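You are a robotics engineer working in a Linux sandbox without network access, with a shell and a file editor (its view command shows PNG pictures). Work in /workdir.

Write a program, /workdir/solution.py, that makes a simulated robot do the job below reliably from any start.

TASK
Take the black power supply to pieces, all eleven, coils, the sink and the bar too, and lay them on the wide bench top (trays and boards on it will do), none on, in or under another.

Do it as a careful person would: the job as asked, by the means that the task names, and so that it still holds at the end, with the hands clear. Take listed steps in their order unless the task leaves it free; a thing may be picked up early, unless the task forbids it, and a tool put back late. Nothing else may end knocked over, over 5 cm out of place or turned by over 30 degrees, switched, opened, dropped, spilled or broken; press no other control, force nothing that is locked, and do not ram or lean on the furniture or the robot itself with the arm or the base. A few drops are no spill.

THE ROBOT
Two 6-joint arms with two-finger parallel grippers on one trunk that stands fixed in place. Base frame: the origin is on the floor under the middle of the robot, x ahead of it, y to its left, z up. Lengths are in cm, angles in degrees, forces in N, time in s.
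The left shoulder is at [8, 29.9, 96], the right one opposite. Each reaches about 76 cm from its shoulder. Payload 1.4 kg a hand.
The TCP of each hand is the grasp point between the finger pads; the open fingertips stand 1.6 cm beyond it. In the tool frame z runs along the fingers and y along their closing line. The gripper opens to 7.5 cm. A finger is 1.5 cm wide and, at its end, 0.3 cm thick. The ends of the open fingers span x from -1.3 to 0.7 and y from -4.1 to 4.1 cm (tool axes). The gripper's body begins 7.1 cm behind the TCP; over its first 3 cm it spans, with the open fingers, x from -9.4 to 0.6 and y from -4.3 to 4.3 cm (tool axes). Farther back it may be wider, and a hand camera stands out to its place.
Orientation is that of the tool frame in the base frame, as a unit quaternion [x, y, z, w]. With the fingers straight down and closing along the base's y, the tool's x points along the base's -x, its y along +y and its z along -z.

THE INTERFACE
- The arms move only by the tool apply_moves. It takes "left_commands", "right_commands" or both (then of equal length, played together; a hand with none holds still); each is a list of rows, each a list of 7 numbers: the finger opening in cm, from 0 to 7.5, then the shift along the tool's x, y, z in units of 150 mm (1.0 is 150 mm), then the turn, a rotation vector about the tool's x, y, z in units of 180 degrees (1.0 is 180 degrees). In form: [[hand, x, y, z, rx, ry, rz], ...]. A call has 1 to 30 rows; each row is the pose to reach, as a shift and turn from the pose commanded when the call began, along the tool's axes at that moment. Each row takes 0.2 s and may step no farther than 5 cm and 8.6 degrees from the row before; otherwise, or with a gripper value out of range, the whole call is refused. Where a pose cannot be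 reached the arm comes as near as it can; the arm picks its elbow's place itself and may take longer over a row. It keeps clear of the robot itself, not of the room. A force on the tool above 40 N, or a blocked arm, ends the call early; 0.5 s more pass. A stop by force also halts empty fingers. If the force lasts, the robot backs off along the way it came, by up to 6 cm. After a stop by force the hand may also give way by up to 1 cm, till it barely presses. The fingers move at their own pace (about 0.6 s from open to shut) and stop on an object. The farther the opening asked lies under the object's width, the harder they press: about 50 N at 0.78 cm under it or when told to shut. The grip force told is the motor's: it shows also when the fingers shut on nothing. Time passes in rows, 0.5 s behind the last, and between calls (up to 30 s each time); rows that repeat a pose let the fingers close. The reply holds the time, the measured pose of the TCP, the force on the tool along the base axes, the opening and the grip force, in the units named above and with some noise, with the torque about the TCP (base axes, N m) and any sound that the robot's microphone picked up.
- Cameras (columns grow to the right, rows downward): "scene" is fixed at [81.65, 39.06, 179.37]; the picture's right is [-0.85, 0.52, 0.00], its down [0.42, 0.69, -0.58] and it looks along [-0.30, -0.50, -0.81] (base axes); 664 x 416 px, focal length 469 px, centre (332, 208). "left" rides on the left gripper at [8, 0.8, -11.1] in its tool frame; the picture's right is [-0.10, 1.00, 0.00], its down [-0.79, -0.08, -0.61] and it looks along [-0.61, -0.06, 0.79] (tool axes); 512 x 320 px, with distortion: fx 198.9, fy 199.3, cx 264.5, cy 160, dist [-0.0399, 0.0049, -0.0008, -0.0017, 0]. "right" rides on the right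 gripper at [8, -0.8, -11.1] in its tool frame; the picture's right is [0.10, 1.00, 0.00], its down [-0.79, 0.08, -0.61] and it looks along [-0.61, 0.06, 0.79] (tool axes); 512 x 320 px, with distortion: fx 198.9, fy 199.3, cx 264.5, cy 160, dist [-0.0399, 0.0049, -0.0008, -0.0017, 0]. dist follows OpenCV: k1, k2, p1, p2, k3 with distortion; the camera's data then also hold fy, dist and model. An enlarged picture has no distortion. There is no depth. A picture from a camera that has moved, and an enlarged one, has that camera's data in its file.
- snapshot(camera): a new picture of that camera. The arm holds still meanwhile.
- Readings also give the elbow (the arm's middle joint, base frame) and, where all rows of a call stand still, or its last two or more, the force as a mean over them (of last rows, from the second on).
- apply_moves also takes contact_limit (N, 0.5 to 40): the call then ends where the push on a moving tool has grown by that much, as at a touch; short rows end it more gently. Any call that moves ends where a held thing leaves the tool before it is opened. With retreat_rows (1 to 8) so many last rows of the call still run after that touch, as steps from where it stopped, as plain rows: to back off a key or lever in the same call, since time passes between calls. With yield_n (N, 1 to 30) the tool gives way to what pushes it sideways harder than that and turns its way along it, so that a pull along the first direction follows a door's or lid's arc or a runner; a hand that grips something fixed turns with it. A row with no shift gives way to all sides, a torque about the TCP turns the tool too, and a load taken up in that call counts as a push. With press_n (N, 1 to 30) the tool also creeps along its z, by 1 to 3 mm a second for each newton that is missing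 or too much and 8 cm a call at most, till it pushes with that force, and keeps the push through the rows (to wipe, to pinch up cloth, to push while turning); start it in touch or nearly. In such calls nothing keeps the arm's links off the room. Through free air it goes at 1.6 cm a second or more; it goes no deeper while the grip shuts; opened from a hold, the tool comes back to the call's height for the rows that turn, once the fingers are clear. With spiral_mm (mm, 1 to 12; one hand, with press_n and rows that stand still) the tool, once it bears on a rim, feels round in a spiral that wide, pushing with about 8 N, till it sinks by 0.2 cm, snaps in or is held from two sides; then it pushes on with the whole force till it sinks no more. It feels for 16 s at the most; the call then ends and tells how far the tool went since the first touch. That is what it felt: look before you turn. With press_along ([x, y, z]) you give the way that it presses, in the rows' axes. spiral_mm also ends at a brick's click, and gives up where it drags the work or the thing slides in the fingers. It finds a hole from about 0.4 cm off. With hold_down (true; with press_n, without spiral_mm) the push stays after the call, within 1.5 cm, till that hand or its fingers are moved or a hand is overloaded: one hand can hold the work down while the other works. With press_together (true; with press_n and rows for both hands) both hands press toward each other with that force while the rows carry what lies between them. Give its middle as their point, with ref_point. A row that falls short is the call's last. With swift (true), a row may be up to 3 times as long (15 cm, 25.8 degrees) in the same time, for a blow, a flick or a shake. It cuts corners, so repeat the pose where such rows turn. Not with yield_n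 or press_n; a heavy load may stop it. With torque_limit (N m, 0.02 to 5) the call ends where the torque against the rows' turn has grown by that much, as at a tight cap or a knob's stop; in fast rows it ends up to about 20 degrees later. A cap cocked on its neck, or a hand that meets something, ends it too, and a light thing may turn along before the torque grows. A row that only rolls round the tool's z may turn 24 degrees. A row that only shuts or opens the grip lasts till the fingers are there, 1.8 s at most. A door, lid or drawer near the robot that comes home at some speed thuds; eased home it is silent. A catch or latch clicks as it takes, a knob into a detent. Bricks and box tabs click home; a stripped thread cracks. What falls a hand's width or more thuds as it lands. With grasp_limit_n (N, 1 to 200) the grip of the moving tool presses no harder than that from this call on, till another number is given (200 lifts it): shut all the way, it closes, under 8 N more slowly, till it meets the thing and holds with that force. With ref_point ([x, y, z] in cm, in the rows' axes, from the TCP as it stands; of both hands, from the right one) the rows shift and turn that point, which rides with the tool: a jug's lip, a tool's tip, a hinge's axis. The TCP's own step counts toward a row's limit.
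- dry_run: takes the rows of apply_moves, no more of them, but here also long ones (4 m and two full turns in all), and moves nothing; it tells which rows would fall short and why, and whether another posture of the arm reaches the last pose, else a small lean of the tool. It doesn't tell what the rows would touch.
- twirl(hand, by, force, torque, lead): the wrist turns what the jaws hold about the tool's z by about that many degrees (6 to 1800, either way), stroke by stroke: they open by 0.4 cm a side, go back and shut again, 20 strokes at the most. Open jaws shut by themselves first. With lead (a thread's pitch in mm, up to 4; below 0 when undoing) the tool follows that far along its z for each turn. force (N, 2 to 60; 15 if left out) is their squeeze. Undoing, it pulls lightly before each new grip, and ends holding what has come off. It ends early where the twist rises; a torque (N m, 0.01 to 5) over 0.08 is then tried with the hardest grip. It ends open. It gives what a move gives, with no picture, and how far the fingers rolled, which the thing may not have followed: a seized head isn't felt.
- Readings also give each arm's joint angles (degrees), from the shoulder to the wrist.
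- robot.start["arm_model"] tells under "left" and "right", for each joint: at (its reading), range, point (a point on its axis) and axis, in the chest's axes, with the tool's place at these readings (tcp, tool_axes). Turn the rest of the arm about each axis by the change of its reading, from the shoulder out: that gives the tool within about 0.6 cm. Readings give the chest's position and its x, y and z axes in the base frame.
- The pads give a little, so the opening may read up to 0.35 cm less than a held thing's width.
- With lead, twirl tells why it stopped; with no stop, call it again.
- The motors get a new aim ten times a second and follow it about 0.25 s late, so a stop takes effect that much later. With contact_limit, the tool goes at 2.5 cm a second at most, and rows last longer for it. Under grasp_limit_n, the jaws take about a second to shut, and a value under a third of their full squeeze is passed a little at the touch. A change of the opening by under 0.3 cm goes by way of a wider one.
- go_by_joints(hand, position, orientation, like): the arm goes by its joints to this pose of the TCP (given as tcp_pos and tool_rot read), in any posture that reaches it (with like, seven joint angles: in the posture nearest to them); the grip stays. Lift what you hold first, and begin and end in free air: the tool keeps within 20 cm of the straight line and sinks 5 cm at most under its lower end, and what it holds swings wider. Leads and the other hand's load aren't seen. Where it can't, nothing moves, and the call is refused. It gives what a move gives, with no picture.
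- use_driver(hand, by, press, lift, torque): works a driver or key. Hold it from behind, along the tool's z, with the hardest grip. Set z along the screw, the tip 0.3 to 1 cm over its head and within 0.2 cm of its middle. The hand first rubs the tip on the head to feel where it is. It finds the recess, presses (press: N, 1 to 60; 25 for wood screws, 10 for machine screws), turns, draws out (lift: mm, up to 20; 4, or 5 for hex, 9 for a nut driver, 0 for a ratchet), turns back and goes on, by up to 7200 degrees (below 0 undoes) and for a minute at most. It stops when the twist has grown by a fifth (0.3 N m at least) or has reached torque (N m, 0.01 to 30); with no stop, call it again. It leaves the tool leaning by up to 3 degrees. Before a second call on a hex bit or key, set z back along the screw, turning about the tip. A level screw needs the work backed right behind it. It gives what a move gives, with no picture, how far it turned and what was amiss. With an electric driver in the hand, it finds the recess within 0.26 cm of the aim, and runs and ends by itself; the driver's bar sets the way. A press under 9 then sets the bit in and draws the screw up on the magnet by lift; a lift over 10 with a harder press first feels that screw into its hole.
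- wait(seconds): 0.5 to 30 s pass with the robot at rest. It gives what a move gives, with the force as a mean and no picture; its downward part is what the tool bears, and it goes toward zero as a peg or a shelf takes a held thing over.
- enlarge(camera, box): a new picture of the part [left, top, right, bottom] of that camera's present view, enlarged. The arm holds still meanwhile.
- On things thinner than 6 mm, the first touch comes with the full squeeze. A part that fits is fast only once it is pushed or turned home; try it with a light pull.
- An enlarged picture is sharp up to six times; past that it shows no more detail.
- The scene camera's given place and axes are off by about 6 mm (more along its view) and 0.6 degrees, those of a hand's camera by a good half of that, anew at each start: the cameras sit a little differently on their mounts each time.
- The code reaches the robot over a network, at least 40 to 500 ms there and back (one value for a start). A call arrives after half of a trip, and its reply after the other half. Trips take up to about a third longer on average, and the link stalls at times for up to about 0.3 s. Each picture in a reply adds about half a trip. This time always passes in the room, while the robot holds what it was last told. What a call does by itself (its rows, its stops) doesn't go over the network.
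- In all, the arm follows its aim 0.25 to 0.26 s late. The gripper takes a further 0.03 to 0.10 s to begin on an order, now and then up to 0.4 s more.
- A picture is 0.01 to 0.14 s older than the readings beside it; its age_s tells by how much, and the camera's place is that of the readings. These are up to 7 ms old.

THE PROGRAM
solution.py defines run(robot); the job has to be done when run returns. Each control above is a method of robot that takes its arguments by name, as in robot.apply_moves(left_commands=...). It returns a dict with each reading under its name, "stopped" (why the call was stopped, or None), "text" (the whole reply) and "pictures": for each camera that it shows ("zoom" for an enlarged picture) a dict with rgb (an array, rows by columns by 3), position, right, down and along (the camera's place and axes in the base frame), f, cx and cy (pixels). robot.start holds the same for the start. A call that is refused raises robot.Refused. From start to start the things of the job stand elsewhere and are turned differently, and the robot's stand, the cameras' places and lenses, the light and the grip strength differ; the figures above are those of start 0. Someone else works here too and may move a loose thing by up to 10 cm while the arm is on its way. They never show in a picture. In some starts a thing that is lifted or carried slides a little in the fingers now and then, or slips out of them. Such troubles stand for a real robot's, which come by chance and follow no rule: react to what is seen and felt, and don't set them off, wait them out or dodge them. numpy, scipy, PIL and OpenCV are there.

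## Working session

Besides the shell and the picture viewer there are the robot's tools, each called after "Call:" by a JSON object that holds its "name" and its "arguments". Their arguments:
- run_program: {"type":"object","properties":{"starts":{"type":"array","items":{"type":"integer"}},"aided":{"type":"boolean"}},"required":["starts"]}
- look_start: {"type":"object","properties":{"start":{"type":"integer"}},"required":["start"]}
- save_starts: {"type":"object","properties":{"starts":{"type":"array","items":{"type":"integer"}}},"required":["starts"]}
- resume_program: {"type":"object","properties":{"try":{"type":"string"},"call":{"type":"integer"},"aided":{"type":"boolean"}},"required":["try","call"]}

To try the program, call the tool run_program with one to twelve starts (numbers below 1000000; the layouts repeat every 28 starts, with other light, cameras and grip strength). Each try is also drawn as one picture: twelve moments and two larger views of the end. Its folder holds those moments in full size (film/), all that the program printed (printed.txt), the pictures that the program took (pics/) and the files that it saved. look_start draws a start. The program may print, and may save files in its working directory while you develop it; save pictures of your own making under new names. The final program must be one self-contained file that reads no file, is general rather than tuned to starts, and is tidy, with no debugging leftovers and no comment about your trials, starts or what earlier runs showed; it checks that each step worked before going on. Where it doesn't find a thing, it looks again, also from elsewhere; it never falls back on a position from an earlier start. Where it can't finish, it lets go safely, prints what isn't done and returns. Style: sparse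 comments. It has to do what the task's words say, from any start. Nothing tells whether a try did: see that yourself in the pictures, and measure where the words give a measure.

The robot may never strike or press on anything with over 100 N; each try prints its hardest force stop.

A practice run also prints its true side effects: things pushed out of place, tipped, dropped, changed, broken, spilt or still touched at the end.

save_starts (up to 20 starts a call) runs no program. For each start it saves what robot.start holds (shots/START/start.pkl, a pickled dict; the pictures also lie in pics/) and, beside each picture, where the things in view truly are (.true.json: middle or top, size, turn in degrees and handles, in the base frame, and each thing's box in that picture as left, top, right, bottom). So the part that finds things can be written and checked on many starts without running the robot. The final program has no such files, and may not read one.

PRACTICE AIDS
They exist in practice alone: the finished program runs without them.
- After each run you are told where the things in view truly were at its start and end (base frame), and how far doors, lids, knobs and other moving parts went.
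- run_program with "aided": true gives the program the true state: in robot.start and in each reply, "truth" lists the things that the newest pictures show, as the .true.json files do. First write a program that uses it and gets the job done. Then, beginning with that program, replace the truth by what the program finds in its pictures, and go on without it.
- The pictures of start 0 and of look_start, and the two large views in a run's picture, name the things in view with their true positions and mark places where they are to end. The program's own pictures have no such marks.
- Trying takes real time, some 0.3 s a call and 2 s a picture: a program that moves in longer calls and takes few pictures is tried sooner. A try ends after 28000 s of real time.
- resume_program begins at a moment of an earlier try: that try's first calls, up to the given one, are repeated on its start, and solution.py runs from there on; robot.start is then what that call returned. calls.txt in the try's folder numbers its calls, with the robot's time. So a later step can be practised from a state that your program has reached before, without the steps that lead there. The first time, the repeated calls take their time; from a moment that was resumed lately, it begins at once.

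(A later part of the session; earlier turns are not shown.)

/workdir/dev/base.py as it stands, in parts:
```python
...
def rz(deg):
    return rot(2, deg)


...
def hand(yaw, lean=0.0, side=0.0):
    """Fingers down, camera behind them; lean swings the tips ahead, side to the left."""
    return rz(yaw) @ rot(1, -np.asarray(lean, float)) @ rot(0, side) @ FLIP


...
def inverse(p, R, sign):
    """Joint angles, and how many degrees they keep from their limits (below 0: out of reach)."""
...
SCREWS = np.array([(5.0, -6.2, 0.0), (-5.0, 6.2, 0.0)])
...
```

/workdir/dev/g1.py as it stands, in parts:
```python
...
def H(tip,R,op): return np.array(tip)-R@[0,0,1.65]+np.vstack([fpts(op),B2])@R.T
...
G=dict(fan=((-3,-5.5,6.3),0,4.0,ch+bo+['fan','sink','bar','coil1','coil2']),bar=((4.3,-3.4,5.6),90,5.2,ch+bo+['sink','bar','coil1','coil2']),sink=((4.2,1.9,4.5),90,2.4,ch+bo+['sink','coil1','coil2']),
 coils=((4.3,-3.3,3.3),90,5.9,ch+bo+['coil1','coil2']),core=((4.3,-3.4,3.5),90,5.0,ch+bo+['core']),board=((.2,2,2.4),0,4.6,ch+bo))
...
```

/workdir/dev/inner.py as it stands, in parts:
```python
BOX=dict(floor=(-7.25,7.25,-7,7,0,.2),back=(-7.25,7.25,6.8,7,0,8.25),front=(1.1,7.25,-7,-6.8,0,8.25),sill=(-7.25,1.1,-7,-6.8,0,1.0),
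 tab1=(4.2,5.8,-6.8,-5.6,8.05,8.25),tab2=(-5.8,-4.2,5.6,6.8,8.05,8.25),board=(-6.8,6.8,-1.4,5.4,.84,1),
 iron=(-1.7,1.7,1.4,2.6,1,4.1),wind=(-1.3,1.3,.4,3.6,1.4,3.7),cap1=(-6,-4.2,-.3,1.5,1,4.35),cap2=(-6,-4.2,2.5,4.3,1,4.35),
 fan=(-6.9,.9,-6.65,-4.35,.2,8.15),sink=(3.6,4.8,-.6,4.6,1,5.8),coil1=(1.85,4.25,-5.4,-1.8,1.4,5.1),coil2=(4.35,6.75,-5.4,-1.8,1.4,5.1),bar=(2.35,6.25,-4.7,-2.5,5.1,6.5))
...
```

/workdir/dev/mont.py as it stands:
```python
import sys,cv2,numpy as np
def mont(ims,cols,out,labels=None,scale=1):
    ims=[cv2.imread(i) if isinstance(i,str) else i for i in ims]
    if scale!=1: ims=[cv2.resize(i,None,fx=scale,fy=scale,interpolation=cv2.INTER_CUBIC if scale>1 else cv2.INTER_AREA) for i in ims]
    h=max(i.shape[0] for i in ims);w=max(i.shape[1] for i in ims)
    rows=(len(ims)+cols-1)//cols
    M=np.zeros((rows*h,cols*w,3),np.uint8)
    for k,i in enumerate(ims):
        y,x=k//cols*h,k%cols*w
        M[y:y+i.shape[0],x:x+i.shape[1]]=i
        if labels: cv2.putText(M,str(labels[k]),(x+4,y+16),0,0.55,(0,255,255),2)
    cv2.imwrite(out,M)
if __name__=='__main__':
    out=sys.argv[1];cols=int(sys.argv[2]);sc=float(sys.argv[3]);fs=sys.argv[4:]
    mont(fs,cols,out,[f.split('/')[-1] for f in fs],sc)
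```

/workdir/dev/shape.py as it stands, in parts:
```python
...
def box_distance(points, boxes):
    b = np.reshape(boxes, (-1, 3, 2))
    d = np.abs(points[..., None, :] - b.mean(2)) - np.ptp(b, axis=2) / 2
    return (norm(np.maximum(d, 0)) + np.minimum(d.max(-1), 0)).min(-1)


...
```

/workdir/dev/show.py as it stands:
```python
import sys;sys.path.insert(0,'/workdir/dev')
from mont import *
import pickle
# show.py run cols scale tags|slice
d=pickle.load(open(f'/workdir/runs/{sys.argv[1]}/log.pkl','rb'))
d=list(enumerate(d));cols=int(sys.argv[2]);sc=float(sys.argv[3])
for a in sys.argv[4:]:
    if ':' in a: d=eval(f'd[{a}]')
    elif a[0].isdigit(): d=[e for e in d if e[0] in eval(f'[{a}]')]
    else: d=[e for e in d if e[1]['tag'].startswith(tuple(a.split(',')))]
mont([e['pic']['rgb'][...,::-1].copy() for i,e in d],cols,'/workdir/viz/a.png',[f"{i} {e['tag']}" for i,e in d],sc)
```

```bash
cd /workdir; cat > dev/g2.py <<'E'
import sys;sys.path.insert(0,'/workdir/dev')
from g1 import *
def mg(pose,tip,R,s,ups=(0,)):
    Rs=rz(pose[2]);t=np.r_[pose[:2],76];R=Rs@R;p=Rs@np.array(tip)+t-R@[0,0,1.65]
    return min(inverse(p+[0,0,u],R,s)[1] for u in ups)
def stroke(pose,k,lean):
    Rs=rz(pose[2]);s=Rs@SCREWS[k]+np.r_[pose[:2],76+8.7];az=np.degrees(np.arctan2(s[1]-30,s[0]-6))
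    ys=az+np.arange(-120,121,5.);R=hand(ys,lean);p=s-R@[0,0,1.65]
    ok=np.minimum(inverse(p,R,1)[1],inverse(p+[0,0,1],R,1)[1])>5
    if not ok[24]: return 0
    a=b=24
    while a>0 and ok[a-1]:a-=1
    while b<48 and ok[b+1]:b+=1
    return (b-a)*5
for pose in [(38,13,-100),(38,8,-100),(38,8,-115),(42.5,12,-100),(47.5,12,-100),(47.5,12,-110),(52.5,13,-100),(52.5,10,-100),(52.5,13,-110),(52.5,13,-90),(54,13,-100),(52.5,17,-100)]:
    pose=np.array(pose,float)
    print(pose,' '.join('%s %d'%(n,mg(pose,tip,hand(dy,20),1,(0,3,6,9))) for n,(tip,dy,op,_) in G.items()),'| hold',*['%d'%mg(pose,(5.8,2,1),hand(d,55)@rz(90),-1,(-1,0,3)) for d in(165,177)],'%d'%mg(pose,(4.3,-3.6,.2),hand(150,55)@rz(90),-1,(-1,0,3)),
      '| hood',*['%d'%mg(pose,(0,0,9),hand(180,l),-1,(0,5,11)) for l in(30,40,50)],'| screws',[[stroke(pose,k,l) for l in(15,25,35)] for k in(0,1)],'tab',*['%d'%mg(pose,(0,0,9),hand(90,l),1,(0,3)) for l in(15,25)])
E
python3 dev/g2.py
```

```text
[  38.   13. -100.] fan 27 bar 42 sink 43 coils 47 core 47 board 32 | hold 46 52 28 | hood 6 31 49 | screws [[220, 200, 190], [220, 210, 200]] tab 42 55
[  38.    8. -100.] fan 29 bar 39 sink 39 coils 44 core 44 board 32 | hold 44 48 26 | hood 27 44 59 | screws [[220, 210, 190], [220, 210, 200]] tab 40 53
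[  38.    8. -115.] fan 22 bar 43 sink 42 coils 48 core 48 board 25 | hold 31 39 16 | hood 31 50 59 | screws [[220, 210, 190], [220, 210, 190]] tab 41 56
[  42.5   12.  -100. ] fan 25 bar 41 sink 39 coils 46 core 45 board 26 | hold 49 49 32 | hood -26 19 39 | screws [[220, 210, 190], [220, 200, 190]] tab 39 53
[  47.5   12.  -100. ] fan 20 bar 38 sink 32 coils 42 core 42 board 17 | hold 52 47 35 | hood -53 -23 21 | screws [[220, 210, 200], [130, 160, 160]] tab 33 50
[  47.5   12.  -110. ] fan 14 bar 40 sink 35 coils 44 core 44 board 11 | hold 42 53 26 | hood -46 1 29 | screws [[220, 210, 190], [80, 140, 150]] tab 33 51
[  52.5   13.  -100. ] fan 12 bar 33 sink 10 coils 38 core 38 board -23 | hold 46 30 36 | hood -88 -57 -27 | screws [[220, 210, 190], [0, 80, 120]] tab 17 40
[  52.5   10.  -100. ] fan 12 bar 28 sink -2 coils 32 core 32 board -30 | hold 50 35 38 | hood -74 -44 -3 | screws [[220, 200, 190], [0, 50, 110]] tab 9 35
[  52.5   13.  -110. ] fan 5 bar 35 sink 15 coils 40 core 40 board -29 | hold 44 48 28 | hood -81 -46 0 | screws [[220, 210, 200], [0, 50, 110]] tab 17 40
[ 52.5  13.  -90. ] fan 18 bar 29 sink 3 coils 33 core 33 board -5 | hold 28 0 45 | hood -98 -71 -45 | screws [[220, 200, 190], [0, 100, 130]] tab 16 38
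[  54.   13. -100.] fan 9 bar 28 sink -2 coils 32 core 33 board -34 | hold 40 23 37 | hood -98 -66 -37 | screws [[220, 200, 190], [0, 30, 100]] tab 7 34
[  52.5   17.  -100. ] fan 11 bar 36 sink 20 coils 41 core 40 board -5 | hold 39 22 34 | hood -109 -75 -44 | screws [[220, 210, 200], [0, 90, 120]] tab 24 45
```

```bash
cd /workdir; python3 - <<'E'
import pickle
for r in('015_start26','016_start26','017_start26'):
    d=pickle.load(open(f'runs/{r}/log.pkl','rb'));print(r,[e['tag'] for e in d])
E
python3 dev/show.py 017_start26 3 1
```

```text
015_start26 ['in', 'in', 'in', 'in', 'in', 'in', 'in', 'coil', 'coil']
016_start26 ['sink', 'in', 'coil', 'coil']
017_start26 ['in', 'coils', 'in', 'core', 'in', 'board']
```

View /workdir/viz/a.png

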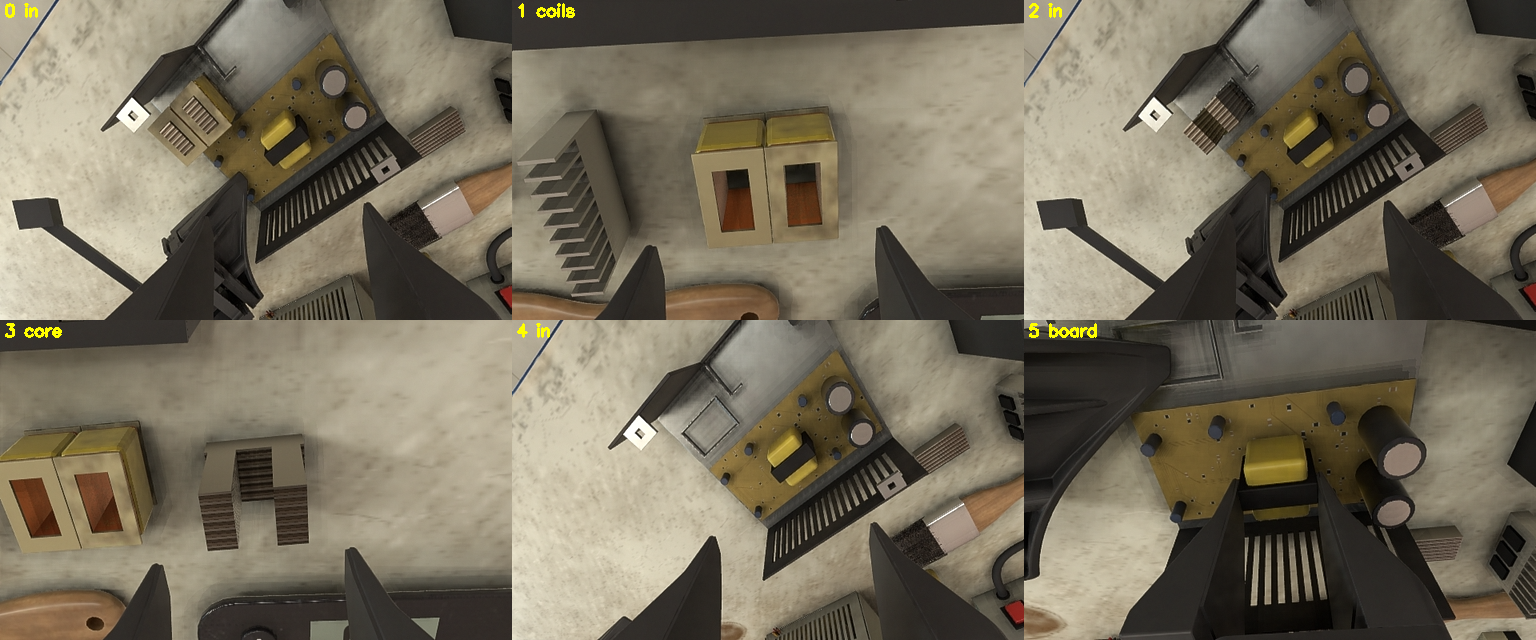

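```bash
cd /workdir; python3 - <<'E'
import pickle,sys
st=pickle.load(open('shots/0/start.pkl','rb'))
m=st['arm_model']['left'];print(m.keys() if isinstance(m,dict) else type(m))
print([j['range'] for j in m['joints']])
sys.path.insert(0,'dev')
from g1 import *
names=G['board'][3]
for l in(15,20,25,30):
    P=H((0,2.2,2.5),hand(90,l),4.8)
    print(l,'%.2f'%min(box_distance(P+[0,0,z],[BOX[k] for k in names]).min() for z in np.arange(0,6,.5)),[(d,'%.1f'%cdist(P[::3],H((4.3,-3.6,.4),hand(d,55)@rz(90),0)[::3]).min()) for d in(150,157,163)])
def mg(pose,tip,R,s,ups=(0,)):
    Rs=rz(pose[2]);t=np.r_[pose[:2],76];R=Rs@R;p=Rs@np.array(tip)+t-R@[0,0,1.65]
    return min(inverse(p+[0,0,u],R,s)[1] for u in ups)
for pose in [(47.5,13,-100),(52.5,13,-100),(54,14,-95)]:
    pose=np.array(pose,float)
    print([int(mg(pose,(0,0,9),hand(180,l),-1,(0,5,11))) for l in(50,55,60,65)],int(mg(pose,(0,2.2,2.5),hand(90,25),1,(0,9))))
E
grep -n "hood" runs/008_start26/printed.txt | tail -3 | cut -c1-300
```

```text
dict_keys(['at', 'range', 'point', 'axis', 'slides', 'tcp', 'tool_axes'])
83:hood down l t 222.8 p [32.67 37.81 86.1 ] loc [-22.09  -2.7   10.1 ] lag [-0.33 -0.19 -0.31] [-0.3   0.66 -0.25] F [ 0.6  1.  -2.9] T [-0.03  0.   -0.02] w 0.27 53.1
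86:[{'name': 'wide bench top', 'top': [45.0, -7.0, 76.0], 'size': [124.0, 38.0], 'yaw': -90.0}, {'name': 'black supply chassis', 'centre': [37.7, 15.7, 80.1], 'size': [14.5, 14.0, 8.3], 'yaw': -87.0, 'tilt': 0, 'foot_top_z': [76.0, 84.3]}, {'name': 'supply circuit board', 'centre': [39.6, 15.8, 78.7Traceback (most recent call last):
  File "<stdin>", line 4, in <module>
KeyError: 'joints'
```

```bash
cd /workdir; python3 - <<'E'
import pickle,sys
st=pickle.load(open('shots/0/start.pkl','rb'))
m=st['arm_model']['left'];print(m['range'])
sys.path.insert(0,'dev')
from g1 import *
names=G['board'][3]
for l in(15,20,25,30):
    P=H((0,2.2,2.5),hand(90,l),4.8)
    print(l,'%.2f'%min(box_distance(P+[0,0,z],[BOX[k] for k in names]).min() for z in np.arange(0,6,.5)),[(d,'%.1f'%cdist(P[::3],H((4.3,-3.6,.4),hand(d,55)@rz(90),0)[::3]).min()) for d in(150,157,163)])
def mg(pose,tip,R,s,ups=(0,)):
    Rs=rz(pose[2]);t=np.r_[pose[:2],76];R=Rs@R;p=Rs@np.array(tip)+t-R@[0,0,1.65]
    return min(inverse(p+[0,0,u],R,s)[1] for u in ups)
for pose in [(47.5,13,-100),(52.5,13,-100),(54,14,-95)]:
    pose=np.array(pose,float)
    print([int(mg(pose,(0,0,9),hand(180,l),-1,(0,5,11))) for l in(50,55,60,65)],int(mg(pose,(0,2.2,2.5),hand(90,25),1,(0,9))))
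E
```

```text
[[-148.0, 173.0], [-88.0, 118.0], [0.0, 0.0], [2.0, 175.0], [-88.0, 88.0], [2.0, 178.0], [-118.0, 118.0]]
15 0.41 [(150, '5.5'), (157, '5.4'), (163, '5.3')]
20 0.70 [(150, '5.5'), (157, '5.4'), (163, '5.3')]
25 0.70 [(150, '5.5'), (157, '5.4'), (163, '5.2')]
30 0.70 [(150, '5.4'), (157, '5.3'), (163, '5.2')]
[17, 28, 37, 45] 49
[-27, 1, 16, 26] 31
[-49, -35, -22, 6] 26
```

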